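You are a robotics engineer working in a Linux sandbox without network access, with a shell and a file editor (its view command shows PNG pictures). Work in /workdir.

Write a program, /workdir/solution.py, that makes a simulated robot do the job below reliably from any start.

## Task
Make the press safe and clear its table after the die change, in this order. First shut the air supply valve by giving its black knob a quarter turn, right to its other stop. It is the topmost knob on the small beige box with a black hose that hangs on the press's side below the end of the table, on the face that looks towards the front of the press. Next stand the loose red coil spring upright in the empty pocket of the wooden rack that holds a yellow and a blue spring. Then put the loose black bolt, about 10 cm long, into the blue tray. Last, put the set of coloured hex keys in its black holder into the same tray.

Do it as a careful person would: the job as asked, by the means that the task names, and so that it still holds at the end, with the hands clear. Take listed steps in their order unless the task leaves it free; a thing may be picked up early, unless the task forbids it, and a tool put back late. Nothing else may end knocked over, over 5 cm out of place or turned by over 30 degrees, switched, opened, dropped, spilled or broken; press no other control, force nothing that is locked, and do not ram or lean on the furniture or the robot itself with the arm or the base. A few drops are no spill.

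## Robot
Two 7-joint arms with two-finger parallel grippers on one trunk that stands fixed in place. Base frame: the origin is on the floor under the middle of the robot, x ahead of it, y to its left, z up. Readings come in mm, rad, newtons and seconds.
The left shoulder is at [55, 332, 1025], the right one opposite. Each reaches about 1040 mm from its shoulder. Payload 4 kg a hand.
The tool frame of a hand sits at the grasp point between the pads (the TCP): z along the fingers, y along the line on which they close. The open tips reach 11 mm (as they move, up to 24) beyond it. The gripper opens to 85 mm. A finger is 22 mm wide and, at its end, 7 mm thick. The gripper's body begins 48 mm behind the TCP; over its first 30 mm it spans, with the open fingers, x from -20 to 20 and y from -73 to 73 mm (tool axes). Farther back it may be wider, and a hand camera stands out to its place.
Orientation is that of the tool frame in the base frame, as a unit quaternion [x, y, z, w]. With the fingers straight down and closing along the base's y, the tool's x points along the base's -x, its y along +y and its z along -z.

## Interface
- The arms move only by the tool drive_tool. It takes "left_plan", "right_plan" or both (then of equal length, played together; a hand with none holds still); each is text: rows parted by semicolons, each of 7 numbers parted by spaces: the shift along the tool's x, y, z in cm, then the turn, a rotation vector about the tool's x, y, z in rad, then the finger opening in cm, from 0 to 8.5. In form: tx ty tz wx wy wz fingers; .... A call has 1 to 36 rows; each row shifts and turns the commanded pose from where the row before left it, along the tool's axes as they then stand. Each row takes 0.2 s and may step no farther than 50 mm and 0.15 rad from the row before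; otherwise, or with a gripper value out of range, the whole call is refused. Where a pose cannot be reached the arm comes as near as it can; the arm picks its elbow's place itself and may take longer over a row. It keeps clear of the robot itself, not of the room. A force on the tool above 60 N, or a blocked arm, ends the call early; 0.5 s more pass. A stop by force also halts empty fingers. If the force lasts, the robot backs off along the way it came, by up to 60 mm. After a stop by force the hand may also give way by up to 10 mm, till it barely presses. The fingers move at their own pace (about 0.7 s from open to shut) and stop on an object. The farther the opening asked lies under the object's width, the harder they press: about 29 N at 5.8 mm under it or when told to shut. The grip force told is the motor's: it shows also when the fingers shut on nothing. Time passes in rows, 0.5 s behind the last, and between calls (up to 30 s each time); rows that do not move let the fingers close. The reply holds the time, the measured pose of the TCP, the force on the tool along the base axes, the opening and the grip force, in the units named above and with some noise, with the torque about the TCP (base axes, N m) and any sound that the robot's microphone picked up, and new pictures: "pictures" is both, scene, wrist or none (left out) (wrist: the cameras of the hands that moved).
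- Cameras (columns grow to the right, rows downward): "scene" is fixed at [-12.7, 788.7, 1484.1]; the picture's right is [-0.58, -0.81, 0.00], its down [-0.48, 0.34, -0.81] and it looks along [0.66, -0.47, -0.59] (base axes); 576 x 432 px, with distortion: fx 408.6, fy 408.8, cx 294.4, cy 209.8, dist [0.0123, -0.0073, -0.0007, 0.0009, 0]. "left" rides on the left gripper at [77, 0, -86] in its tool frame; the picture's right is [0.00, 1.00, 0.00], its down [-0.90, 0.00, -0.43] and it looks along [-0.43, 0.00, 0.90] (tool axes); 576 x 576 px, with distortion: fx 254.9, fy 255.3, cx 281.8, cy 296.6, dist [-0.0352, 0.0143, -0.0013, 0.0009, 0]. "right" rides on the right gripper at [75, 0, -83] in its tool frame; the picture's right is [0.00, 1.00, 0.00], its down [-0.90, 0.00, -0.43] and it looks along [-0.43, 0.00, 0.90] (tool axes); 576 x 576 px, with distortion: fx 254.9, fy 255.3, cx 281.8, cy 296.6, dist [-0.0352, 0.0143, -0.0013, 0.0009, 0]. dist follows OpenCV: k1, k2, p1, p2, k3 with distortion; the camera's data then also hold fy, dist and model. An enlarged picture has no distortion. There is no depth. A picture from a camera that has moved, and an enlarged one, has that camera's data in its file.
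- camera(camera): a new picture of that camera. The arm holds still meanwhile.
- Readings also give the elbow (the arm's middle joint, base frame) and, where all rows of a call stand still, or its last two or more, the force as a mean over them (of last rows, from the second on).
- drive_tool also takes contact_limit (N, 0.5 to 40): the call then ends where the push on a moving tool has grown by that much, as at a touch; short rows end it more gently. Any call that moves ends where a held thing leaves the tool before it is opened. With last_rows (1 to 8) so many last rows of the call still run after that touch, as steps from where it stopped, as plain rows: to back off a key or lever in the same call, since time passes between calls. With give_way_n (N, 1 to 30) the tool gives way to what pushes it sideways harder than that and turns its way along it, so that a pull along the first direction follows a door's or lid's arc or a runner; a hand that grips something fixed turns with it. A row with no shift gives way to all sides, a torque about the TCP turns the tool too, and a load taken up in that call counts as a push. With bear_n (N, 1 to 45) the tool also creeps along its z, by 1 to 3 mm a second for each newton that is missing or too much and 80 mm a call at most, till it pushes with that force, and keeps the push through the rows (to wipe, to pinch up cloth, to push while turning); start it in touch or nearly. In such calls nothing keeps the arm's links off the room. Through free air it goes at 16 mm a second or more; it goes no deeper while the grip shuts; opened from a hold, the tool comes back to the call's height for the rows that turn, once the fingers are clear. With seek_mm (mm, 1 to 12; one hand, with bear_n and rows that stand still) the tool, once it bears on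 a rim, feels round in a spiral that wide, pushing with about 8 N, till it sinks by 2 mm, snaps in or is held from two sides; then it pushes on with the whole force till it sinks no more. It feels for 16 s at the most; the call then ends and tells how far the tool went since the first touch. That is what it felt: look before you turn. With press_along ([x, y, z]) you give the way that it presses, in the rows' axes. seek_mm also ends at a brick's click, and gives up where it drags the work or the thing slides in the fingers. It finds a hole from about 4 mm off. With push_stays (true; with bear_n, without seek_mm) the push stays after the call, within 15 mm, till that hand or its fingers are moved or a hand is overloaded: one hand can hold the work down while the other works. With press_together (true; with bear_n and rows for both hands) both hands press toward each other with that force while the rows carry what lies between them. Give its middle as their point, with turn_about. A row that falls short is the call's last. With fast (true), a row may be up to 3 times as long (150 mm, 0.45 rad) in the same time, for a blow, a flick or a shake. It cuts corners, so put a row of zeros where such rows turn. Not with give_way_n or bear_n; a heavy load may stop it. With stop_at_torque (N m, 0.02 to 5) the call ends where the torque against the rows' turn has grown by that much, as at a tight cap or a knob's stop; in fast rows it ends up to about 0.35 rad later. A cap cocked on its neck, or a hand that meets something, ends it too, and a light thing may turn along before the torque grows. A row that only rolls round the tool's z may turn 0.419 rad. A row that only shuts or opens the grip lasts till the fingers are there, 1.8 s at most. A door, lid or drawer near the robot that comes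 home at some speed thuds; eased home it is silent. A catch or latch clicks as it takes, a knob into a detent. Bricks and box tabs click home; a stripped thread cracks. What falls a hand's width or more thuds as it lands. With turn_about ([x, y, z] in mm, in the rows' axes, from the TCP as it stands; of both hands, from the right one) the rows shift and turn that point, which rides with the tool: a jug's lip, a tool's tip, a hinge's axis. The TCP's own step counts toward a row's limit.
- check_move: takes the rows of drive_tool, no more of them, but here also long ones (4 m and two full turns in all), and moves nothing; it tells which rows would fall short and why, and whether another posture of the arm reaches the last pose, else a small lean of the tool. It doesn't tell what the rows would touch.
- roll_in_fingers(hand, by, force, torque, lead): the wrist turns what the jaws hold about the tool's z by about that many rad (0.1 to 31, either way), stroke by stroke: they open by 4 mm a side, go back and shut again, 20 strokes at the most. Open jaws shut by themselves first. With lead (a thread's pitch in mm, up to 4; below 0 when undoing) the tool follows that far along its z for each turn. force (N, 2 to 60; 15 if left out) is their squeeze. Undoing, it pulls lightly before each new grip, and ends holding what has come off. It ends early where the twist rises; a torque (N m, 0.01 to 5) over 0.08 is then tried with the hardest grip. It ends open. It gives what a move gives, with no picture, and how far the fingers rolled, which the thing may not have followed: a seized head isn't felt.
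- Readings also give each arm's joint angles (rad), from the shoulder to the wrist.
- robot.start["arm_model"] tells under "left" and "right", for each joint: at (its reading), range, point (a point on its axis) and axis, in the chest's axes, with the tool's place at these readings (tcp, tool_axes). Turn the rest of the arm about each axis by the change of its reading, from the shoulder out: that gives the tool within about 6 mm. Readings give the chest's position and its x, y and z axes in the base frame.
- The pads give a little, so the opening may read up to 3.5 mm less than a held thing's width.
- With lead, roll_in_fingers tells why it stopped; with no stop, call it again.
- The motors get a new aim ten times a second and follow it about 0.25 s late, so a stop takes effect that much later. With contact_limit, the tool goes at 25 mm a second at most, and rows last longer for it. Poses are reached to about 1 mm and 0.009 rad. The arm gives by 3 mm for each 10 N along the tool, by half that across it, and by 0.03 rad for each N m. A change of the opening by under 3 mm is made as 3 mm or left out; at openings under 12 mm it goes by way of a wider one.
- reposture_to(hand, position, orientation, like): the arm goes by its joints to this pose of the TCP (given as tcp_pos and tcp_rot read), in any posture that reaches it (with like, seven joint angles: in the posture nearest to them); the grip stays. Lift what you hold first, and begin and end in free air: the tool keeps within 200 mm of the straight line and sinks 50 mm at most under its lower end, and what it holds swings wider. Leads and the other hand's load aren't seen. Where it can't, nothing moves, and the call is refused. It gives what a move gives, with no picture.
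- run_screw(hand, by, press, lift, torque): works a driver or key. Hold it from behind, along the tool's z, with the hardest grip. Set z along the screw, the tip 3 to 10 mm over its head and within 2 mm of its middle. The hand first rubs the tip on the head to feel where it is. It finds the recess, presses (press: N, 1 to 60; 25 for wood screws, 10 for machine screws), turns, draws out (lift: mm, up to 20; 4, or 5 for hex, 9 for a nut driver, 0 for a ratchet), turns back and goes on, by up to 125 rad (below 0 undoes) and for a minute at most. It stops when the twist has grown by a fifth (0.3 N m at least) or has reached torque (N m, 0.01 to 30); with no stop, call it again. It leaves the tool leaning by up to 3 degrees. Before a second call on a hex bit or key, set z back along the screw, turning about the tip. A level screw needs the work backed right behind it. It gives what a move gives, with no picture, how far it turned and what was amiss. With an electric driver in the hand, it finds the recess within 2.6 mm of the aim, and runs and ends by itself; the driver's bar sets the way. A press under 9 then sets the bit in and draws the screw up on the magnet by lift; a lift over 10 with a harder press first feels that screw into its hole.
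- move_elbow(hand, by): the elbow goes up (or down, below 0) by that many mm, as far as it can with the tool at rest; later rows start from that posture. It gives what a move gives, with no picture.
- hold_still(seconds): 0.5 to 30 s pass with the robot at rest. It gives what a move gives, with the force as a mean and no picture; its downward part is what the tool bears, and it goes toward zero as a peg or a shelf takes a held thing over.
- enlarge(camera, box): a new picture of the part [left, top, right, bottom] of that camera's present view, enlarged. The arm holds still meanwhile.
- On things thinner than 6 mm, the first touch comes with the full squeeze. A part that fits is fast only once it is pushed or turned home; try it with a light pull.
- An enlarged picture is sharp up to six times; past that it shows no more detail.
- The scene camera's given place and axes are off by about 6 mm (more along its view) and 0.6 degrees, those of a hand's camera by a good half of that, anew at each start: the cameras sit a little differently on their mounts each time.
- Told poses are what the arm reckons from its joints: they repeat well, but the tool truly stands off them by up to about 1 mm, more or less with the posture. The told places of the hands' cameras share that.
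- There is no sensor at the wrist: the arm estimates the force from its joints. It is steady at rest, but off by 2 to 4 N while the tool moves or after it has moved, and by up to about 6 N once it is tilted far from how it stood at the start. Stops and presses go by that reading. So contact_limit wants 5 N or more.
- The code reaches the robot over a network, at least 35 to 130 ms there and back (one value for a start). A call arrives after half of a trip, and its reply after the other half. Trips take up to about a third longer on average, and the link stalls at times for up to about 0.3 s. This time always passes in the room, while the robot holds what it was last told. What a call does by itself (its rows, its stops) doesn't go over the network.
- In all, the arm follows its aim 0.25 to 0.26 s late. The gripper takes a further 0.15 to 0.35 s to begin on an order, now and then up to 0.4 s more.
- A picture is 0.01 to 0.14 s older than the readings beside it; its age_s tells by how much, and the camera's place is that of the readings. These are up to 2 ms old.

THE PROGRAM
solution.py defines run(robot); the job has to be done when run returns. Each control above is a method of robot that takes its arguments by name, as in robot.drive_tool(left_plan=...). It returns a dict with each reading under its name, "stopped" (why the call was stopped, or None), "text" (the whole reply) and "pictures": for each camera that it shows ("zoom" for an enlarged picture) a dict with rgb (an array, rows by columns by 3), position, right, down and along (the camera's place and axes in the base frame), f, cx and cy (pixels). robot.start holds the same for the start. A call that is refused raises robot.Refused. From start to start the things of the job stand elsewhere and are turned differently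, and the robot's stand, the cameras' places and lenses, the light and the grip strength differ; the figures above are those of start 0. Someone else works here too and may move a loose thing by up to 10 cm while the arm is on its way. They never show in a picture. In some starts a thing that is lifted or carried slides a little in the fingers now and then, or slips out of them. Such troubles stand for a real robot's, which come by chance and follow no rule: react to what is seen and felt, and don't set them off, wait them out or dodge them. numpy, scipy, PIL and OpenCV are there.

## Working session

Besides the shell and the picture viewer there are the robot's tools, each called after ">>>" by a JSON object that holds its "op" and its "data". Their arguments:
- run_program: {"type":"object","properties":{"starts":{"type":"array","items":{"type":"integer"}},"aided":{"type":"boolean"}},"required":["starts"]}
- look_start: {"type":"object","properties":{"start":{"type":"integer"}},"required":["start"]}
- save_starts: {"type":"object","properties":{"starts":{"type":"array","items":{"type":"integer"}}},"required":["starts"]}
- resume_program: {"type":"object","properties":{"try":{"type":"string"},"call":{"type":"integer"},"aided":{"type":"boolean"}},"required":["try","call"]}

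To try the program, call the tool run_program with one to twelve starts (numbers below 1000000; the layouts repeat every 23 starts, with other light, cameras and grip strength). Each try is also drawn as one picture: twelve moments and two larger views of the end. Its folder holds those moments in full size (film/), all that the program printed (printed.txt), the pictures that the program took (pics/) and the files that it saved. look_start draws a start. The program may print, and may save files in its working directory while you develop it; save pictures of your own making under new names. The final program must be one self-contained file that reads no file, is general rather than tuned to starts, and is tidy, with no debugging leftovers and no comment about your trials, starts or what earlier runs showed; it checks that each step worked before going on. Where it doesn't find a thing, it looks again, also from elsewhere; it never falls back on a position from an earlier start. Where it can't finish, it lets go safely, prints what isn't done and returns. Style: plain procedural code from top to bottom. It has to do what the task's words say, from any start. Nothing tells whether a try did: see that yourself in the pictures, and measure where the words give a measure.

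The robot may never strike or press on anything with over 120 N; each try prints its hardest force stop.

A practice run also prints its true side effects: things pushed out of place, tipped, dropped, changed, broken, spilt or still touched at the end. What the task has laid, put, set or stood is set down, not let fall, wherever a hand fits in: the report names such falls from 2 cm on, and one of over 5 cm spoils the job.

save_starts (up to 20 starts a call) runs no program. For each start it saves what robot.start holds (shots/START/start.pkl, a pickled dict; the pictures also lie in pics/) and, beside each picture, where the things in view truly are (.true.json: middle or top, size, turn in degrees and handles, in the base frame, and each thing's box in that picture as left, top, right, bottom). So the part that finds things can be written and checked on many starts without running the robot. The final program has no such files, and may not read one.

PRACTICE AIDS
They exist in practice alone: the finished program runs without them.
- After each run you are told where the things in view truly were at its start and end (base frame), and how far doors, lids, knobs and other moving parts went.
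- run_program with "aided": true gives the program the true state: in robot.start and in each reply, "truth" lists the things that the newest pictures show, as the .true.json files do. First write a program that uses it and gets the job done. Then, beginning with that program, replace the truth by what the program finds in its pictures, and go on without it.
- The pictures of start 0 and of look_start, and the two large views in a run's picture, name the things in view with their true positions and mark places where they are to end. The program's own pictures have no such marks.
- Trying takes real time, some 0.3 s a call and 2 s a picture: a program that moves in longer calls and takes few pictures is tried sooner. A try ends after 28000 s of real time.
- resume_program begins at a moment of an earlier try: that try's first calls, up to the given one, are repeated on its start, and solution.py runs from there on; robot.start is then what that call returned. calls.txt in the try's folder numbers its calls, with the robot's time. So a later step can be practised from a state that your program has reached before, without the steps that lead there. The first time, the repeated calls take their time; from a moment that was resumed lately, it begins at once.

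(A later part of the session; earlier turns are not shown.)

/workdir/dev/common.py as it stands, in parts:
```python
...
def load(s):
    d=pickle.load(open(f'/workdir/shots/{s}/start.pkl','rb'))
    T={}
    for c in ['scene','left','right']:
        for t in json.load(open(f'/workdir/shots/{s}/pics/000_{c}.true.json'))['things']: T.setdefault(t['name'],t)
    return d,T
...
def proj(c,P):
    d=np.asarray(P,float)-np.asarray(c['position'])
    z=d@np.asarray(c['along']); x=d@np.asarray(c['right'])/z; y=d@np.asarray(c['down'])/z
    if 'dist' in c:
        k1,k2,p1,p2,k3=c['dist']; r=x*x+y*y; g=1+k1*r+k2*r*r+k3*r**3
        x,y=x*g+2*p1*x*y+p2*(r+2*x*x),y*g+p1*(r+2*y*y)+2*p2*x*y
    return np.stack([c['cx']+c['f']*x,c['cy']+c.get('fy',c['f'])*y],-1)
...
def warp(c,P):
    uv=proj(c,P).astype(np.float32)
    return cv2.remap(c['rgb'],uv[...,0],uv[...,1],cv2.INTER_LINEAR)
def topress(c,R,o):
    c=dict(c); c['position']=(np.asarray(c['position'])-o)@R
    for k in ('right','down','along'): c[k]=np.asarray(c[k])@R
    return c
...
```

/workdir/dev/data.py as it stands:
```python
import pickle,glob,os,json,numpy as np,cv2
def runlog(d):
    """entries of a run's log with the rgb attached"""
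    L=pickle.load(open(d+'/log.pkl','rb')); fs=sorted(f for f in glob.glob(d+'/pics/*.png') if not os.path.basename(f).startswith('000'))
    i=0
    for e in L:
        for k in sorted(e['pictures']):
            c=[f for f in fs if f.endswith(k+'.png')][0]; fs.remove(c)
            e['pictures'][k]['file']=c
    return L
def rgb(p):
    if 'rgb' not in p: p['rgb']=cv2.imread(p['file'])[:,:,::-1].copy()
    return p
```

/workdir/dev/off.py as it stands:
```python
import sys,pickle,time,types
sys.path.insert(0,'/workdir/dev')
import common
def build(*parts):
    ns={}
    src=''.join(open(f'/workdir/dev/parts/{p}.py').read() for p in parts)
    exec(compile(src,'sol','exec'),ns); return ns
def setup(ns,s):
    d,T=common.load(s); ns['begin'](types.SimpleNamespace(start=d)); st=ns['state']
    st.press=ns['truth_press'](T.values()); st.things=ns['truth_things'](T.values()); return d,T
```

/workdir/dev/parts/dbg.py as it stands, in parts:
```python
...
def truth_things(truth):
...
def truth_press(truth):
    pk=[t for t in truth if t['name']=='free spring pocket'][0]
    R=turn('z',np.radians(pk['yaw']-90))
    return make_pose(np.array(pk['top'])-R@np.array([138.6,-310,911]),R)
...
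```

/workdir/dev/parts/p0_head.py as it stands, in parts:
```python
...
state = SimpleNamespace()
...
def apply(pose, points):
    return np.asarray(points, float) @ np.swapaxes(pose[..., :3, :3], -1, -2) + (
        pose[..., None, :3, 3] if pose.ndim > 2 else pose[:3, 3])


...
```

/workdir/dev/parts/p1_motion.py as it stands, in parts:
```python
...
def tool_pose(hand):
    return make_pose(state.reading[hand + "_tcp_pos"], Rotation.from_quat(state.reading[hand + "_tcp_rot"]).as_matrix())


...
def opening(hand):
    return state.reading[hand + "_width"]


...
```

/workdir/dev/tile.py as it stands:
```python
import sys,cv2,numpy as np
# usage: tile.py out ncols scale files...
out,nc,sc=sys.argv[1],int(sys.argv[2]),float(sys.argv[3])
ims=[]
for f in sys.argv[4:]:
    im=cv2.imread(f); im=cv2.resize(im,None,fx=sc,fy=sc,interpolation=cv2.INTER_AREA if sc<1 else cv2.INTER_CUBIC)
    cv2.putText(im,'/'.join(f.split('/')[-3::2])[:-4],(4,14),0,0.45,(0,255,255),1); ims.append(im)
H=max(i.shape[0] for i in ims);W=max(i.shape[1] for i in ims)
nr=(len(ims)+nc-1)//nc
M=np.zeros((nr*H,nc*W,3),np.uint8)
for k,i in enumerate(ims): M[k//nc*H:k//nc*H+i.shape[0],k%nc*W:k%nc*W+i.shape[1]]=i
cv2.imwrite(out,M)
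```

View /workdir/dev/t.png

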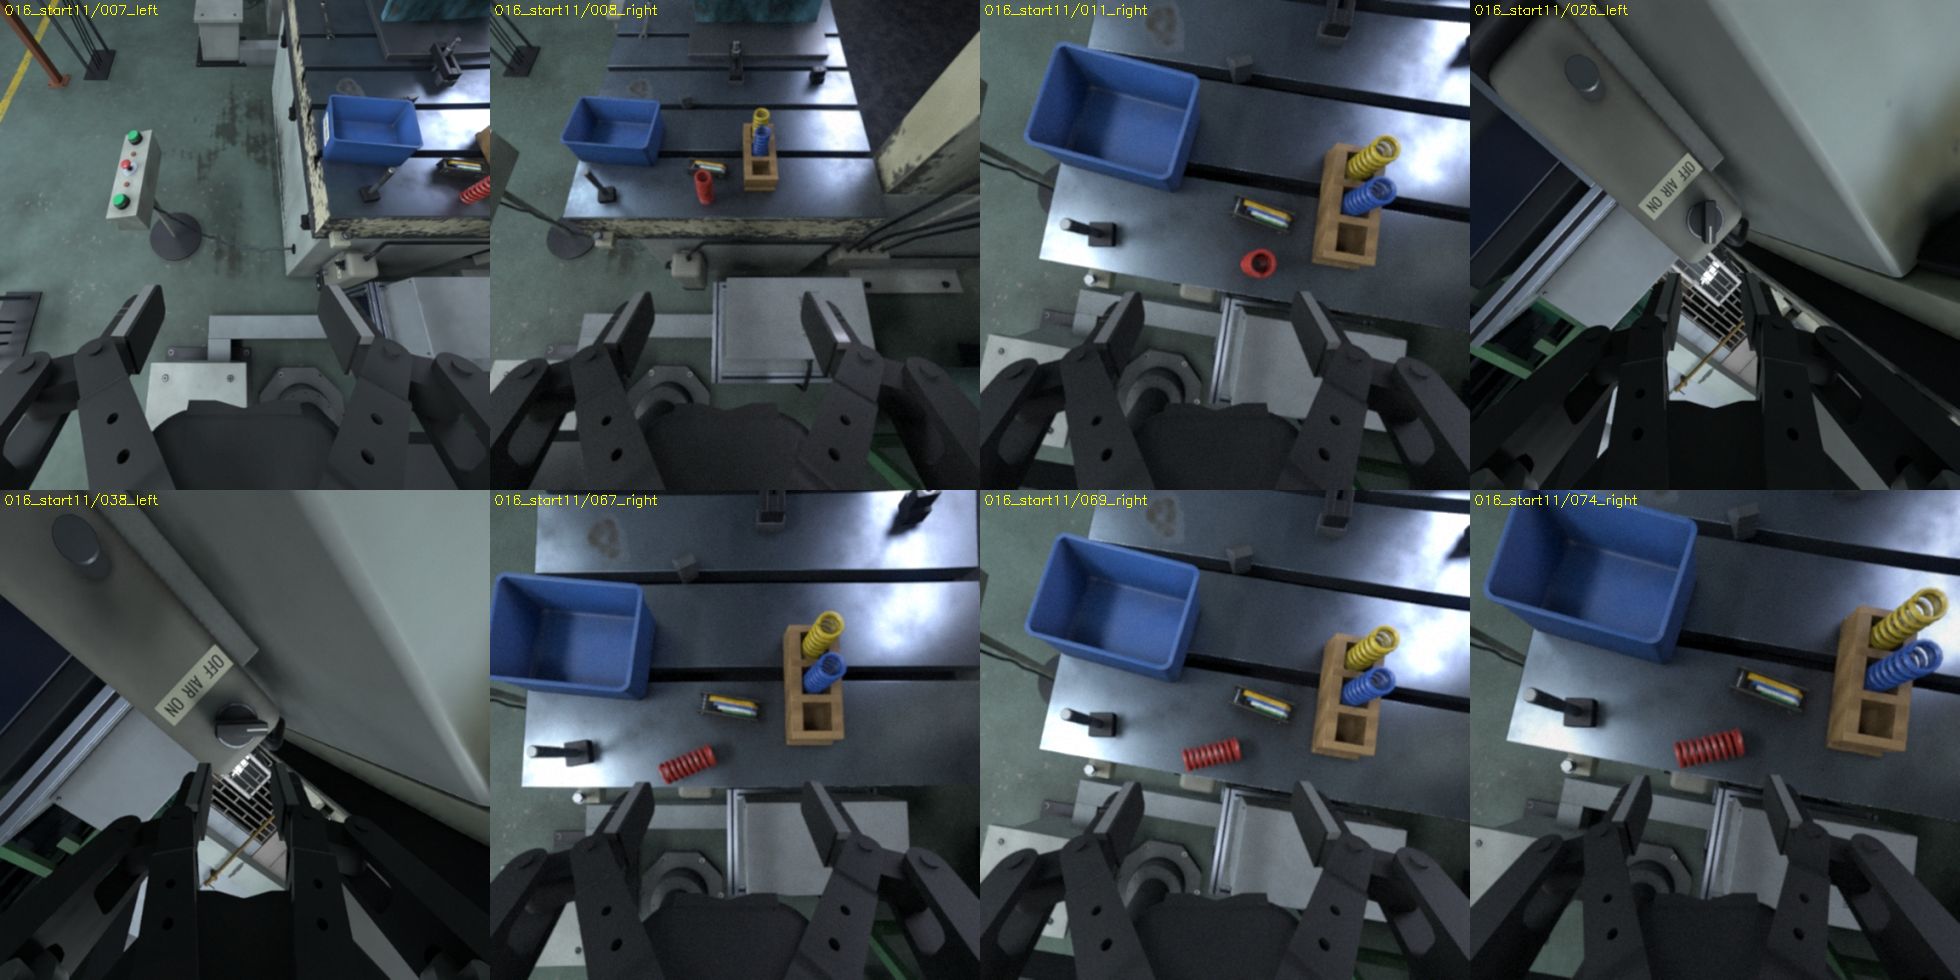

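>>> {"op": "run_program", "data": {"starts": [7,10,12,13,14,15,17,18,19,20,21,22], "aided": true}}

```text
start 7: the program ran to its end; ended at 176 s after 98 calls; force stops 0; side effects: none; picture: runs/017_start7/film.png
truly, at the start (base frame, mm): air supply valve middle [504.0, 311.0, 533.0], turned to 45.0 degrees (shut -45.0, open 45.0); die spring middle [795.0, 403.0, 945.0], turned 36.0 degrees; free spring pocket top [831.0, 180.0, 911.0], turned 135.0 degrees; short slot bolt middle [580.0, 371.0, 950.0], turned 124.0 degrees; parts tray middle [765.0, 701.0, 937.0], turned 66.0 degrees; hex key set middle [762.0, 288.0, 914.0], turned 63.0 degrees
truly, at the end (base frame, mm): air supply valve middle [504.0, 311.0, 533.0], turned to -45.0 degrees (shut -45.0, open 45.0); die spring middle [832.0, 180.0, 957.0], turned 48.0 degrees; free spring pocket top [831.0, 180.0, 911.0], turned 135.0 degrees; short slot bolt middle [809.0, 655.0, 954.0], turned 157.0 degrees; parts tray middle [765.0, 701.0, 937.0], turned 66.0 degrees; hex key set middle [750.0, 706.0, 918.0], turned 36.0 degrees
truly, parts that move: air supply valve turns from -45 (shut) to 45 (open) degrees: 45 at the start, -45 to 45 on the way, -45 at the end; right run button slides from 0 (shut) to 6 (open) mm: -0 at the start, -0 to -0 on the way, -0 at the end
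move-spring/l/c2/t35 move-bolt/l/c5/t35 move-keys/l/c5/t25

start 10: the program ran to its end; ended at 173 s after 94 calls; force stops 0; side effects: none; picture: runs/017_start10/film.png
truly, at the start (base frame, mm): air supply valve middle [504.0, 311.0, 533.0], turned to 45.0 degrees (shut -45.0, open 45.0); die spring middle [814.0, 421.0, 945.0], turned 129.0 degrees; free spring pocket top [831.0, 180.0, 911.0], turned 135.0 degrees; short slot bolt middle [614.0, 461.0, 950.0], turned 6.0 degrees; parts tray middle [758.0, 693.0, 937.0], turned 177.0 degrees; hex key set middle [708.0, 346.0, 914.0], turned -128.0 degrees
truly, at the end (base frame, mm): air supply valve middle [504.0, 311.0, 533.0], turned to -45.0 degrees (shut -45.0, open 45.0); die spring middle [832.0, 180.0, 957.0], turned 138.0 degrees; free spring pocket top [831.0, 180.0, 911.0], turned 135.0 degrees; short slot bolt middle [741.0, 724.0, 954.0], turned -4.0 degrees; parts tray middle [761.0, 663.0, 937.0], turned 177.0 degrees; hex key set middle [760.0, 648.0, 918.0], turned -143.0 degrees
truly, parts that move: air supply valve turns from -45 (shut) to 45 (open) degrees: 45 at the start, -45 to 45 on the way, -45 at the end
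move-spring/l/c2/t35 move-bolt/l/c5/t30 move-keys/l/c5/t20

start 12: the program ran to its end; ended at 166 s after 97 calls; force stops 0; side effects: none; picture: runs/017_start12/film.png
truly, at the start (base frame, mm): air supply valve middle [504.0, 311.0, 533.0], turned to 45.0 degrees (shut -45.0, open 45.0); die spring middle [754.0, 231.0, 945.0], turned -135.0 degrees; free spring pocket top [831.0, 180.0, 911.0], turned 135.0 degrees; short slot bolt middle [574.0, 364.0, 950.0], turned -124.0 degrees; parts tray middle [765.0, 673.0, 937.0], turned -14.0 degrees; hex key set middle [815.0, 324.0, 914.0], turned -173.0 degrees
truly, at the end (base frame, mm): air supply valve middle [504.0, 311.0, 533.0], turned to -45.0 degrees (shut -45.0, open 45.0); die spring middle [832.0, 181.0, 957.0], turned -115.0 degrees; free spring pocket top [831.0, 180.0, 911.0], turned 135.0 degrees; short slot bolt middle [756.0, 737.0, 954.0], turned -105.0 degrees; parts tray middle [765.0, 673.0, 937.0], turned -14.0 degrees; hex key set middle [761.0, 658.0, 918.0], turned -154.0 degrees
truly, parts that move: air supply valve turns from -45 (shut) to 45 (open) degrees: 45 at the start, -45 to 45 on the way, -45 at the end; right run button slides from 0 (shut) to 6 (open) mm: -0 at the start, -0 to -0 on the way, -0 at the end
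move-spring/l/c2/t30 move-bolt/l/c5/t30 move-keys/l/c5/t20

start 13: the program ran to its end; ended at 303 s after 167 calls; force stops 0; side effects: none; picture: runs/017_start13/film.png
truly, at the start (base frame, mm): air supply valve middle [626.0, -86.0, 533.0], turned to 45.0 degrees (shut -45.0, open 45.0); die spring middle [773.0, -325.0, 945.0], turned 114.0 degrees; free spring pocket top [765.0, -410.0, 911.0], turned 90.0 degrees; short slot bolt middle [739.0, -105.0, 950.0], turned 110.0 degrees; parts tray middle [1019.0, -10.0, 937.0], turned 74.0 degrees; hex key set middle [985.0, -260.0, 914.0], turned -165.0 degrees
truly, at the end (base frame, mm): air supply valve middle [626.0, -86.0, 533.0], turned to -45.0 degrees (shut -45.0, open 45.0); die spring middle [765.0, -410.0, 957.0], turned 107.0 degrees; free spring pocket top [765.0, -410.0, 911.0], turned 90.0 degrees; short slot bolt middle [957.0, -18.0, 954.0], turned 103.0 degrees; parts tray middle [1021.0, -12.0, 937.0], turned 73.0 degrees; hex key set middle [1052.0, -8.0, 918.0], turned -156.0 degrees
truly, parts that move: air supply valve turns from -45 (shut) to 45 (open) degrees: 45 at the start, -45 to 45 on the way, -45 at the end
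move-spring/r/c2/t30 move-bolt/r/c6/t55 move-keys/r/c4/t50 move-tray/l/c4/t60 move-keys/r/c6/t30 move-tray/l/c4/t60

start 14: the program ran to its end; ended at 291 s after 161 calls; force stops 0; side effects: none; picture: runs/017_start14/film.png
truly, at the start (base frame, mm): air supply valve middle [626.0, -137.0, 533.0], turned to 45.0 degrees (shut -45.0, open 45.0); die spring middle [907.0, -317.0, 945.0], turned 18.0 degrees; free spring pocket top [764.0, -460.0, 911.0], turned 90.0 degrees; short slot bolt middle [769.0, -21.0, 950.0], turned -78.0 degrees; parts tray middle [999.0, -48.0, 937.0], turned 9.0 degrees; hex key set middle [1033.0, -410.0, 914.0], turned -157.0 degrees
truly, at the end (base frame, mm): air supply valve middle [626.0, -137.0, 533.0], turned to -45.0 degrees (shut -45.0, open 45.0); die spring middle [764.0, -459.0, 957.0], turned 12.0 degrees; free spring pocket top [764.0, -460.0, 911.0], turned 90.0 degrees; short slot bolt middle [987.0, -109.0, 954.0], turned -92.0 degrees; parts tray middle [1000.0, -46.0, 937.0], turned 9.0 degrees; hex key set middle [994.0, -16.0, 918.0], turned -170.0 degrees
truly, parts that move: air supply valve turns from -45 (shut) to 45 (open) degrees: 45 at the start, -45 to 45 on the way, -45 at the end
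move-spring/r/c2/t40 move-bolt/r/c5/t60 move-keys/r/c7/t55 SLIP move-tray/r/c4/t55 move-keys/r/c5/t35 move-tray/r/c4/t55

start 15: the program ran to its end; ended at 278 s after 163 calls; force stops 0; side effects: none; picture: runs/017_start15/film.png
truly, at the start (base frame, mm): air supply valve middle [626.0, -86.0, 533.0], turned to 45.0 degrees (shut -45.0, open 45.0); die spring middle [727.0, -317.0, 945.0], turned 88.0 degrees; free spring pocket top [765.0, -410.0, 911.0], turned 90.0 degrees; short slot bolt middle [801.0, -27.0, 950.0], turned 152.0 degrees; parts tray middle [939.0, -39.0, 937.0], turned 179.0 degrees; hex key set middle [821.0, -243.0, 914.0], turned -85.0 degrees
truly, at the end (base frame, mm): air supply valve middle [626.0, -86.0, 533.0], turned to -45.0 degrees (shut -45.0, open 45.0); die spring middle [765.0, -410.0, 957.0], turned 85.0 degrees; free spring pocket top [765.0, -410.0, 911.0], turned 90.0 degrees; short slot bolt middle [916.0, -95.0, 954.0], turned 169.0 degrees; parts tray middle [942.0, -37.0, 937.0], turned 179.0 degrees; hex key set middle [943.0, -5.0, 918.0], turned -172.0 degrees
truly, parts that move: air supply valve turns from -45 (shut) to 45 (open) degrees: 45 at the start, -45 to 45 on the way, -45 at the end
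move-spring/r/c2/t30 move-bolt/r/c5/t50 move-keys/r/c6/t40 move-tray/l/c3/t55 move-keys/r/c6/t35 move-tray/r/c3/t40

start 17: the program ran to its end; ended at 258 s after 145 calls; force stops 0; side effects: none; picture: runs/017_start17/film.png
truly, at the start (base frame, mm): air supply valve middle [626.0, -36.0, 533.0], turned to 45.0 degrees (shut -45.0, open 45.0); die spring middle [887.0, -279.0, 945.0], turned 133.0 degrees; free spring pocket top [765.0, -360.0, 911.0], turned 90.0 degrees; short slot bolt middle [705.0, 38.0, 950.0], turned 116.0 degrees; parts tray middle [910.0, 33.0, 937.0], turned -81.0 degrees; hex key set middle [743.0, -242.0, 914.0], turned -116.0 degrees
truly, at the end (base frame, mm): air supply valve middle [626.0, -36.0, 533.0], turned to -45.0 degrees (shut -45.0, open 45.0); die spring middle [766.0, -361.0, 957.0], turned 158.0 degrees; free spring pocket top [765.0, -360.0, 911.0], turned 90.0 degrees; short slot bolt middle [855.0, -2.0, 954.0], turned 98.0 degrees; parts tray middle [912.0, 30.0, 937.0], turned -81.0 degrees; hex key set middle [940.0, 47.0, 918.0], turned -131.0 degrees
truly, parts that move: air supply valve turns from -45 (shut) to 45 (open) degrees: 45 at the start, -45 to 45 on the way, -45 at the end
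move-spring/r/c2/t45 move-bolt/r/c5/t40 move-tray/l/c3/t45 move-keys/r/c6/t30 move-tray/l/c3/t45

start 18: the program ran to its end; ended at 170 s after 96 calls; force stops 0; side effects: none; picture: runs/017_start18/film.png
truly, at the start (base frame, mm): air supply valve middle [504.0, 311.0, 533.0], turned to 45.0 degrees (shut -45.0, open 45.0); die spring middle [691.0, 316.0, 945.0], turned -122.0 degrees; free spring pocket top [831.0, 180.0, 911.0], turned 135.0 degrees; short slot bolt middle [690.0, 529.0, 950.0], turned 75.0 degrees; parts tray middle [793.0, 699.0, 937.0], turned -7.0 degrees; hex key set middle [754.0, 388.0, 914.0], turned 88.0 degrees
truly, at the end (base frame, mm): air supply valve middle [504.0, 311.0, 533.0], turned to -45.0 degrees (shut -45.0, open 45.0); die spring middle [832.0, 180.0, 957.0], turned -97.0 degrees; free spring pocket top [831.0, 180.0, 911.0], turned 135.0 degrees; short slot bolt middle [778.0, 761.0, 954.0], turned 83.0 degrees; parts tray middle [793.0, 699.0, 937.0], turned -7.0 degrees; hex key set middle [793.0, 685.0, 918.0], turned 13.0 degrees
truly, parts that move: air supply valve turns from -45 (shut) to 45 (open) degrees: 45 at the start, -45 to 45 on the way, -45 at the end
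move-spring/l/c2/t30 move-bolt/l/c5/t40 move-keys/l/c6/t30

start 19: the program ran to its end; ended at 168 s after 96 calls; force stops 0; side effects: none; picture: runs/017_start19/film.png
truly, at the start (base frame, mm): air supply valve middle [504.0, 311.0, 533.0], turned to 45.0 degrees (shut -45.0, open 45.0); die spring middle [649.0, 290.0, 945.0], turned 128.0 degrees; free spring pocket top [831.0, 180.0, 911.0], turned 135.0 degrees; short slot bolt middle [695.0, 493.0, 950.0], turned 99.0 degrees; parts tray middle [770.0, 667.0, 937.0], turned 54.0 degrees; hex key set middle [914.0, 421.0, 914.0], turned 177.0 degrees
truly, at the end (base frame, mm): air supply valve middle [504.0, 311.0, 533.0], turned to -45.0 degrees (shut -45.0, open 45.0); die spring middle [832.0, 179.0, 957.0], turned 145.0 degrees; free spring pocket top [831.0, 180.0, 911.0], turned 135.0 degrees; short slot bolt middle [708.0, 682.0, 954.0], turned 144.0 degrees; parts tray middle [770.0, 667.0, 937.0], turned 54.0 degrees; hex key set middle [795.0, 649.0, 918.0], turned -126.0 degrees
truly, parts that move: air supply valve turns from -45 (shut) to 45 (open) degrees: 45 at the start, -45 to 45 on the way, -45 at the end; right run button slides from 0 (shut) to 6 (open) mm: -0 at the start, -0 to -0 on the way, -0 at the end
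move-spring/l/c2/t30 move-bolt/l/c5/t30 move-keys/l/c5/t35

start 20: the program ran to its end; ended at 292 s after 157 calls; force stops 0; side effects: none; picture: runs/017_start20/film.png
truly, at the start (base frame, mm): air supply valve middle [576.0, -137.0, 533.0], turned to 45.0 degrees (shut -45.0, open 45.0); die spring middle [666.0, -344.0, 945.0], turned 65.0 degrees; free spring pocket top [714.0, -460.0, 911.0], turned 90.0 degrees; short slot bolt middle [721.0, -185.0, 950.0], turned 148.0 degrees; parts tray middle [1008.0, -53.0, 937.0], turned 98.0 degrees; hex key set middle [913.0, -278.0, 914.0], turned -52.0 degrees
truly, at the end (base frame, mm): air supply valve middle [576.0, -137.0, 533.0], turned to -45.0 degrees (shut -45.0, open 45.0); die spring middle [714.0, -459.0, 957.0], turned 58.0 degrees; free spring pocket top [714.0, -460.0, 911.0], turned 90.0 degrees; short slot bolt middle [951.0, -86.0, 954.0], turned 157.0 degrees; parts tray middle [1008.0, -55.0, 937.0], turned 97.0 degrees; hex key set middle [1041.0, -63.0, 918.0], turned -13.0 degrees
truly, parts that move: air supply valve turns from -45 (shut) to 45 (open) degrees: 45 at the start, -45 to 45 on the way, -45 at the end
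move-spring/r/c2/t30 move-bolt/r/c6/t50 move-keys/r/c5/t60 SLIP move-tray/r/c4/t60 move-keys/r/c7/t35 move-tray/r/c4/t60

start 21: the program ran to its end; ended at 165 s after 96 calls; force stops 0; side effects: none; picture: runs/017_start21/film.png
truly, at the start (base frame, mm): air supply valve middle [469.0, 346.0, 533.0], turned to 45.0 degrees (shut -45.0, open 45.0); die spring middle [654.0, 333.0, 945.0], turned 135.0 degrees; free spring pocket top [795.0, 215.0, 911.0], turned 135.0 degrees; short slot bolt middle [595.0, 436.0, 950.0], turned -164.0 degrees; parts tray middle [715.0, 739.0, 937.0], turned 115.0 degrees; hex key set middle [745.0, 408.0, 914.0], turned 7.0 degrees
truly, at the end (base frame, mm): air supply valve middle [469.0, 346.0, 533.0], turned to -45.0 degrees (shut -45.0, open 45.0); die spring middle [795.0, 215.0, 957.0], turned 159.0 degrees; free spring pocket top [795.0, 215.0, 911.0], turned 135.0 degrees; short slot bolt middle [672.0, 692.0, 954.0], turned -155.0 degrees; parts tray middle [715.0, 739.0, 937.0], turned 115.0 degrees; hex key set middle [747.0, 740.0, 918.0], turned 5.0 degrees
truly, parts that move: air supply valve turns from -45 (shut) to 45 (open) degrees: 45 at the start, -45 to 45 on the way, -45 at the end; right run button slides from 0 (shut) to 6 (open) mm: -0 at the start, -0 to -0 on the way, -0 at the end
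move-spring/l/c2/t30 move-bolt/l/c5/t30 move-keys/l/c5/t30

start 22: the program ran to its end; ended at 319 s after 176 calls; force stops 0; side effects: none; picture: runs/017_start22/film.png
truly, at the start (base frame, mm): air supply valve middle [576.0, -137.0, 533.0], turned to 45.0 degrees (shut -45.0, open 45.0); die spring middle [855.0, -364.0, 945.0], turned 161.0 degrees; free spring pocket top [714.0, -460.0, 911.0], turned 90.0 degrees; short slot bolt middle [723.0, -102.0, 950.0], turned 170.0 degrees; parts tray middle [903.0, -43.0, 937.0], turned 11.0 degrees; hex key set middle [943.0, -428.0, 914.0], turned 49.0 degrees
truly, at the end (base frame, mm): air supply valve middle [576.0, -137.0, 533.0], turned to -45.0 degrees (shut -45.0, open 45.0); die spring middle [713.0, -460.0, 957.0], turned 147.0 degrees; free spring pocket top [714.0, -460.0, 911.0], turned 90.0 degrees; short slot bolt middle [869.0, 8.0, 954.0], turned -173.0 degrees; parts tray middle [905.0, -44.0, 937.0], turned 11.0 degrees; hex key set middle [912.0, -75.0, 918.0], turned 11.0 degrees
truly, parts that move: air supply valve turns from -45 (shut) to 45 (open) degrees: 45 at the start, -45 to 45 on the way, -45 at the end
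move-spring/r/c2/t30 move-bolt/r/c5/t45 drag-keys/r/c5/t40 move-keys/r/c5/t50 SLIP move-tray/r/c3/t45 move-keys/r/c5/t25 move-tray/r/c3/t45
```

```bash
cd /workdir; python - <<'E'
import sys; sys.path.insert(0,'/workdir/dev')
from data import *
L=runlog('/workdir/runs/017_start10')
print([(e['call'],e['tag'],[t['centre'][:2] for t in e['truth'] if t['name']=='parts tray']) for e in L[6:]])
E
grep -A12 "picture bolt back 50" runs/017_start10/debug.txt | cut -c1-140; for s in 14 20 22; do grep -B1 "left the tool" runs/017_start$s/debug.txt | cut -c1-120; done; grep -h TILTED runs/017*/debug.txt | sort | uniq -c | head -5
```

```text
[(32, 'stock', [[761.0, 663.0]]), (36, 'spring back 130', [[761.0, 663.0]]), (38, 'spring back 50', [[761.0, 663.0]]), (43, 'spring over', [[761.0, 663.0]]), (50, 'spring left', [[761.0, 663.0]]), (53, 'stock', [[761.0, 663.0]]), (57, 'bolt back 130', [[761.0, 663.0]]), (59, 'bolt back 50', [[761.0, 663.0]]), (64, 'bolt over', [[761.0, 663.0]]), (71, 'bolt left', [[761.0, 663.0]]), (73, 'stock', [[761.0, 663.0]]), (77, 'keys back 130', [[761.0, 663.0]]), (79, 'keys back 50', [[761.0, 663.0]]), (84, 'keys over', [[761.0, 663.0]]), (91, 'keys left', [[761.0, 663.0]])]
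  [59] picture bolt back 50 bolt [614. 461. 950.] 6
  [60] 114.8 drive l [608.4 459.  991.6] w44.5 g0.0 F[-0.5, 2.2, -0.2]  
  [61] 116.7 drive l [608.3 459.1 991.9] w15.7 g29.9 F[-0.5, 3.0, -0.1]  
  [62] 118.3 drive l [ 607.4  459.1 1084. ] w15.7 g29.1 F[3.4, 0.4, -3.2]  
  [63] 121.0 drive l [ 734.7  723.9 1085.9] w15.7 g29.6 F[2.3, 1.0, -3.6]  
  [64] picture bolt over bolt [ 741.  725. 1044.] -3
  [65] 122.2 drive l [ 734.1  722.8 1086.1] w15.7 g29.8 F[3.0, 1.9, -4.0]  
  [66] 126.0 drive l [ 732.6  723.8 1005.5] w15.7 g30.2 F[0.2, 1.8, -2.6]  
  [67] 128.6 drive l [734.1 722.8 995.6] w15.7 g29.3 F[-0.1, 3.1, -1.3] stopped in row 10 (left hand): the force on the tool changed by as m
  [68] 129.8 drive l [733.9 723.4 995.8] w32.5 g0.1 F[-1.1, 1.5, -0.6]  
  [69] 131.2 drive l [ 710.8  720.4 1081.6] w32.5 g0.0 F[3.1, 0.8, -0.7]  
  [70] 132.8 drive l [ 711.   720.3 1082. ] w85.1 g0.0 F[3.8, 0.6, -0.4]  
  [71] picture bolt left bolt [741. 724. 954.] -4
  [88] 161.6 drive r [1022.6 -408.6  926.1] w85.3 g0.0 F[-0.2, 1.6, 0.9]  
  [89] 163.4 drive r [1022.9 -408.6  923.8] w35.9 g39.7 F[0.6, 1.4, 0.9] stopped in row 1 (right hand): the held thing l
  [91] 165.9 drive r [ 895.7 -259.   944.9] w35.9 g36.0 F[-0.9, 1.3, -2.8]  
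  [92] 168.0 drive r [ 756.1 -297.1  949.4] w0.0 g28.5 F[0.3, 0.8, -0.5] stopped in row 5 (right hand): the held thing l
  [112] 207.8 drive r [ 682.1 -319.9  967.7] w36.0 g23.8 F[2.1, 0.0, -2.3]  
  [113] 209.1 drive r [ 773.4 -306.   968. ] w0.0 g2.2 F[0.4, -1.5, 1.7] stopped in row 4 (right hand): the held thing l
```

```bash
cd /workdir; python - <<'E'
import sys; sys.path.insert(0,'/workdir/dev')
from data import *
L=runlog('/workdir/runs/017_start10')
print([(e['call'],e['tag'],e['time'],[t['centre'][:2] for t in e['truth'] if t['name']=='parts tray']) for e in L[:7]])
E
sed -n 1,16p runs/017_start10/calls.txt | tr '\n' ';'; python dev/tile.py dev/t.png 3 1 $(ls runs/017_start10/film/*.png | head -3)
```

```text
[(5, 'survey', None, [[758.0, 693.0]]), (6, 'survey', None, [[758.0, 693.0]]), (8, 'stock', None, [[758.0, 693.0]]), (16, 'valve back 130', None, [[761.0, 663.0]]), (18, 'valve back 50', None, [[761.0, 663.0]]), (25, 'valve back 80', None, [[761.0, 663.0]]), (32, 'stock', None, [[761.0, 663.0]])]
1 4.5 s reposture_to;2 9.1 s reposture_to;3 13.2 s reposture_to;4 17.4 s reposture_to;5 17.5 s camera;6 17.7 s camera;7 20.1 s reposture_to;8 20.2 s camera;9 25.4 s drive_tool;10 27.8 s reposture_to;11 30.2 s reposture_to;12 32.0 s reposture_to;13 34.5 s reposture_to;14 36.3 s reposture_to;15 37.1 s drive_tool;16 37.3 s camera;
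```

View /workdir/dev/t.png

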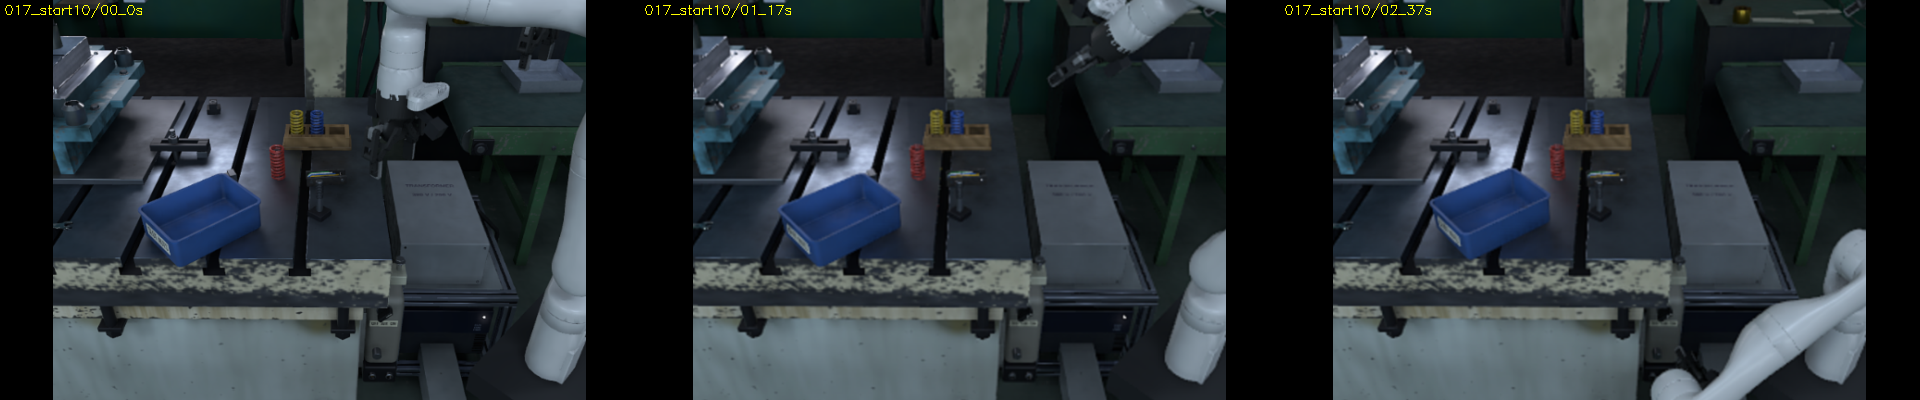

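```bash
cd /workdir/dev; cat > ds.py <<'E'
from off import *
from data import *
import glob,re
def runs(pat='01[4-7]'):
    seen={}
    for d in sorted(glob.glob(f'/workdir/runs/{pat}_start*')):
        if os.path.exists(d+'/log.pkl'): seen[d]=1
    return list(seen)
def entries(d):
    L=runlog(d)
    for e in L:
        e['hand'],e['pic']=list(e['pictures'].items())[0]; e['run']=d
    return L
E
cat > c1.py <<'E'
from ds import *
from common import *
ns=build('p0_head','p1_motion','p3_plan','dbg'); globals().update(ns)
out=[];tiles=[]
for d in runs():
    for e in entries(d)[:2]:
        c=dict(rgb(e['pic'])); h=e['hand']; state.reading=e['reading']; T=tool_pose(h)
        c=topress(c,T[:3,:3],T[:3,3])
        y,z=np.meshgrid(np.arange(-45,45,.2),np.arange(-35,-85,-.2)); W=warp(c,np.stack([0*y+19.5,y,z],-1))
        g=cv2.GaussianBlur(W.mean(2).astype(np.float32),(0,0),2); bg=cv2.medianBlur(g.astype(np.uint8),51)
        m=(g<0.6*bg).astype(np.uint8); n,lab,st,ce=cv2.connectedComponentsWithStats(m)
        k=[i for i in range(1,n) if 130<st[i,4]<500 and 0.7<st[i,2]/st[i,3]<1.4 and st[i,4]>0.65*st[i,2]*st[i,3]]
        if len(tiles)<12: tiles.append(np.clip(W*2.0,0,255).astype(np.uint8))
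        if len(k)==4:
            p=np.array([(-45+.2*ce[i,0],-35-.2*ce[i,1],np.sqrt(st[i,4]/np.pi)*.2) for i in k]); p=p[np.lexsort((p[:,1],p[:,0]>0))]
            out.append((os.path.basename(d),h,p,c['position'],opening(h)))
P=np.array([o[2] for o in {(o[0].split('start')[1],o[1]):o for o in out}.values()]); print(len(P)); print(P.mean(0)); print(P.std(0)); print(np.mean([o[3] for o in out],0),np.std([o[3] for o in out],0))
cv2.imwrite('t.png',np.vstack([np.hstack(tiles[i:i+4]) for i in (0,4,8)])[:,:,::-1])
E
python c1.py
```

```text
0
nan
nan
nan nan/workdir/dev/c1.py:17: RuntimeWarning: Mean of empty slice.
  P=np.array([o[2] for o in {(o[0].split('start')[1],o[1]):o for o in out}.values()]); print(len(P)); print(P.mean(0)); print(P.std(0)); print(np.mean([o[3] for o in out],0),np.std([o[3] for o in out],0))
numpy/_core/_methods.py:144: RuntimeWarning: invalid value encountered in scalar divide
  ret = ret.dtype.type(ret / rcount)
numpy/_core/_methods.py:222: RuntimeWarning: Degrees of freedom <= 0 for slice
  ret = _var(a, axis=axis, dtype=dtype, out=out, ddof=ddof,
numpy/_core/_methods.py:180: RuntimeWarning: invalid value encountered in divide
  arrmean = um.true_divide(arrmean, div, out=arrmean,
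numpy/_core/_methods.py:214: RuntimeWarning: invalid value encountered in scalar divide
  ret = ret.dtype.type(ret / rcount)
numpy/_core/fromnumeric.py:3860: RuntimeWarning: Mean of empty slice.
  return _methods._mean(a, axis=axis, dtype=dtype,
```

View /workdir/dev/t.png

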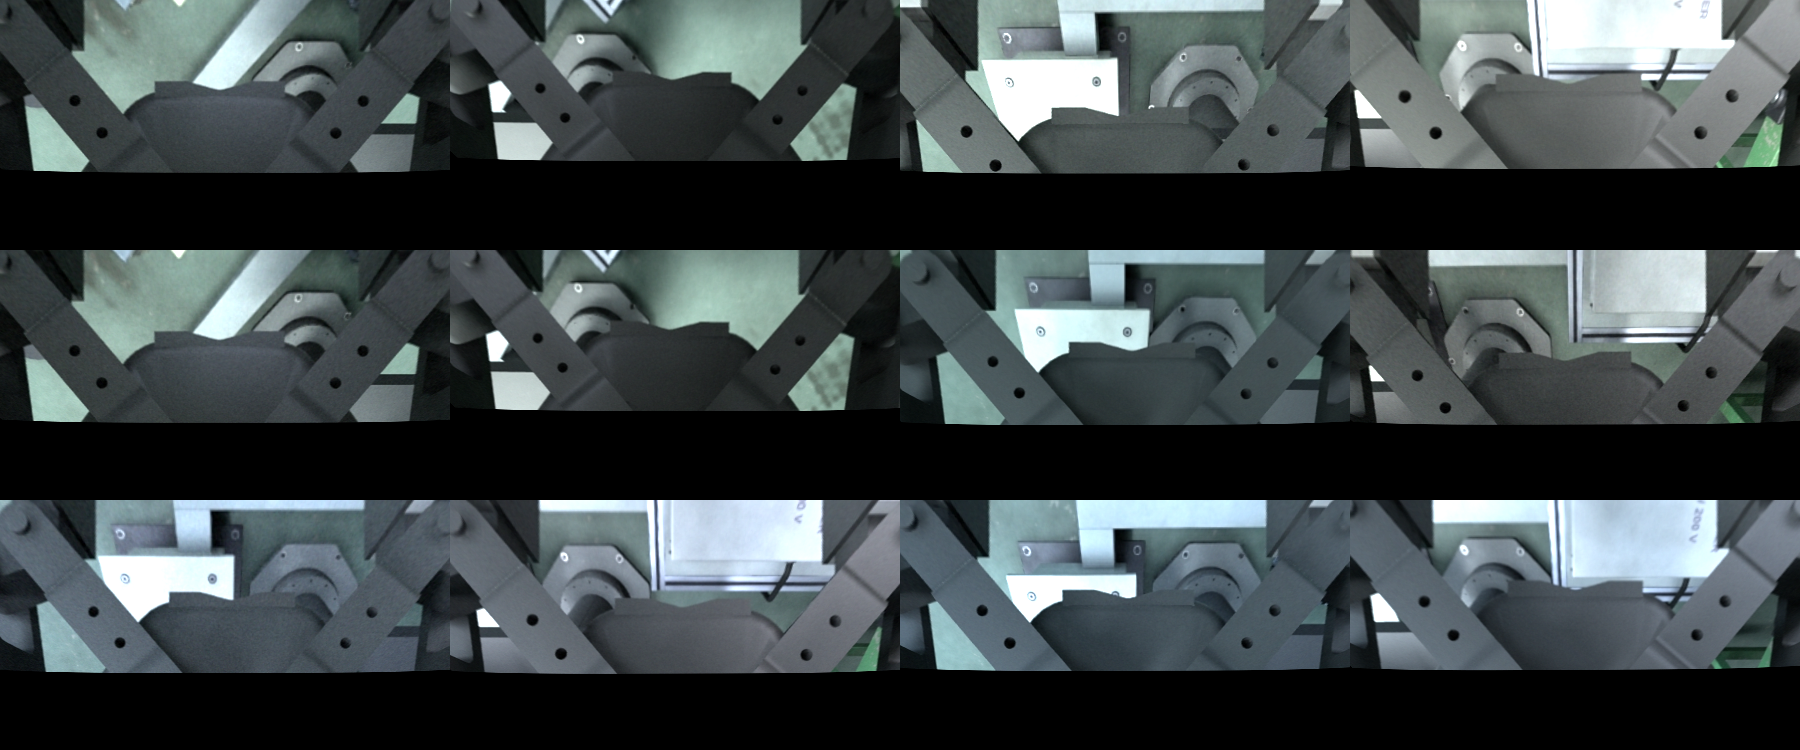

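```bash
cd /workdir/dev; sed -i 's/130<st\[i,4\]<500/40<st[i,4]<200 and 15<abs(-45+.2*ce[i,0])<38 and ce[i,1]>60/' c1.py; cat >> c1.py <<'E'
print([ (o[0][4:],o[1][0],o[2][[0,2],1].mean().round(1)) for o in out if o[2][[0,2],1].mean()<-64])
print('spacing',(P[:,3,0]-P[:,1,0]).std(), 'centre y',P[:,:,0].mean(1).std(),'z',P[:,:,1].mean(1).std(), 'roll',np.degrees((P[:,3,1]-P[:,1,1])/(P[:,3,0]-P[:,1,0])).std())
E
python c1.py; python -c "
from common import *
for s in (0,1,2,3):
    d,T=load(s); print([(k,round(v['f'],1),round(v['cx']),round(v['cy']),np.round(v['dist'],3).tolist()) for k,v in d['pictures'].items() if k=='left'], list(d['pictures']['left'].keys()))"
```

```text
40
[[-24.15 -63.86   1.1 ]
 [-29.8  -57.27   1.09]
 [ 23.93 -63.94   1.01]
 [ 29.55 -57.34   0.97]]
[[2.45 2.71 0.06]
 [2.59 2.67 0.06]
 [2.31 2.63 0.09]
 [2.44 2.57 0.1 ]]
[ 76.72  -0.02 -86.05] [0.42 0.43 0.67]
[('start1', 'l', np.float64(-67.9)), ('start16', 'r', np.float64(-66.3)), ('start2', 'r', np.float64(-65.8)), ('start5', 'l', np.float64(-64.5)), ('start5', 'r', np.float64(-67.1)), ('start11', 'l', np.float64(-64.6)), ('start11', 'r', np.float64(-64.3)), ('start2', 'r', np.float64(-65.9)), ('start4', 'l', np.float64(-66.6)), ('start4', 'r', np.float64(-67.0)), ('start8', 'l', np.float64(-66.2)), ('start9', 'r', np.float64(-64.1)), ('start12', 'l', np.float64(-65.2)), ('start12', 'r', np.float64(-67.1)), ('start13', 'l', np.float64(-65.1)), ('start14', 'r', np.float64(-64.3)), ('start15', 'l', np.float64(-65.6)), ('start15', 'r', np.float64(-64.1)), ('start18', 'l', np.float64(-66.0)), ('start19', 'l', np.float64(-65.2)), ('start20', 'l', np.float64(-65.7)), ('start21', 'l', np.float64(-64.9)), ('start22', 'l', np.float64(-64.7)), ('start7', 'l', np.float64(-66.1)), ('start7', 'r', np.float64(-67.6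))]
spacing 2.6895375527547394 centre y 2.1213442889772365 z 2.636041604325025 roll 0.25749799688921066
[('left', 254.9, 282, 297, [-0.035, 0.014, -0.001, 0.001, 0.0])] ['position', 'right', 'down', 'along', 'f', 'cx', 'cy', 'fy', 'dist', 'model', 'age_s', 'rgb']
[('left', 254.9, 282, 297, [-0.035, 0.014, -0.001, 0.001, 0.0])] ['position', 'right', 'down', 'along', 'f', 'cx', 'cy', 'fy', 'dist', 'model', 'age_s', 'rgb']
[('left', 254.9, 282, 297, [-0.035, 0.014, -0.001, 0.001, 0.0])] ['position', 'right', 'down', 'along', 'f', 'cx', 'cy', 'fy', 'dist', 'model', 'age_s', 'rgb']
[('left', 254.9, 282, 297, [-0.035, 0.014, -0.001, 0.001, 0.0])] ['position', 'right', 'down', 'along', 'f', 'cx', 'cy', 'fy', 'dist', 'model', 'age_s', 'rgb']
```

```bash
cd /workdir/dev; cat > c2.py <<'E'
from ds import *
from common import *
ns=build('p0_head','p1_motion','p3_plan','dbg'); globals().update(ns)
import collections
S=collections.defaultdict(list)
def samp(c,P):
    uv=proj(c,P).round().astype(int); ok=(uv>2).all(1)&(uv[:,0]<573)&(uv[:,1]<320); return c['rgb'][uv[ok,1],uv[ok,0]].astype(float)
rng=np.random.default_rng(0)
for d in runs():
    for e in entries(d):
        if e['tag']!='stock': continue
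        c=rgb(e['pic']); state.ncall=0; th=truth_things(e['truth'])
        if len(th)<5: continue
        u=lambda n,*l: rng.uniform([a for a,b in l],[b for a,b in l],(n,3))
        pr=truth_press(e['truth'])
        S['red'].append(samp(c,apply(th['spring'],u(60,(-12,12),(-12,12),(40,85)))))
        S['tray'].append(samp(c,apply(th['tray'],u(100,(-70,70),(-100,100),(60,70)))))
        S['wood'].append(samp(c,apply(th['rack'],np.r_[u(40,(-90,-50),(24,28),(30,40)),u(40,(-90,-50),(-28,-24),(30,40))])))
        S['yellow'].append(samp(c,apply(th['rack'],u(40,(48,68),(-10,10),(85,95)))))
        S['bluesp'].append(samp(c,apply(th['rack'],u(40,(-10,10),(-10,10),(85,95)))))
        S['table'].append(samp(c,apply(pr,u(300,(30,600),(-600,190),(900,900)))))
        S['grip'].append(c['rgb'][510:570:3,240:330:3].reshape(-1,3).astype(float))
        break
W=np.zeros((900,900,3),np.uint8)+255
col=dict(red=(0,0,255),tray=(255,0,0),wood=(0,100,180),yellow=(0,220,220),bluesp=(255,200,0),table=(90,90,90),grip=(0,200,0))
for k,v in S.items():
    A=np.concatenate(v)+6; a=np.log(A[:,0]/A[:,1]); b=np.log(A[:,2]/A[:,1])
    med=np.array([[np.median(np.log((x[:,0]+6)/(x[:,1]+6))),np.median(np.log((x[:,2]+6)/(x[:,1]+6))),np.median(x.max(1))] for x in v if len(x)])
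    print(k,'median range',med.min(0),med.max(0))
    for x,y in zip(a,b): cv2.circle(W,(int(400+x*280),int(330-y*280)),1,col[k],-1)
for t in np.arange(-1.5,1.6,.5): cv2.line(W,(int(400+t*280),0),(int(400+t*280),900),(200,200,200)); cv2.line(W,(0,int(330-t*280)),(900,int(330-t*280)),(200,200,200))
cv2.imwrite('t.png',W)
E
python c2.py
```

```text
red median range [ 0.46 -0.11 39.5 ] [  0.95   0.12 164.  ]
tray median range [-0.57  0.46 69.  ] [ -0.39   0.61 142.5 ]
wood median range [ 0.08 -0.36 97.  ] [  0.23  -0.26 143.5 ]
yellow median range [-0.02 -0.98 95.  ] [  0.13  -0.46 157.5 ]
bluesp median range [-0.46  0.42 66.  ] [ -0.19   0.64 130.5 ]
table median range [-0.23  0.07 66.  ] [ -0.09   0.18 106.5 ]
grip median range [-0.15  0.   26.  ] [ 0.    0.12 65.  ]
```

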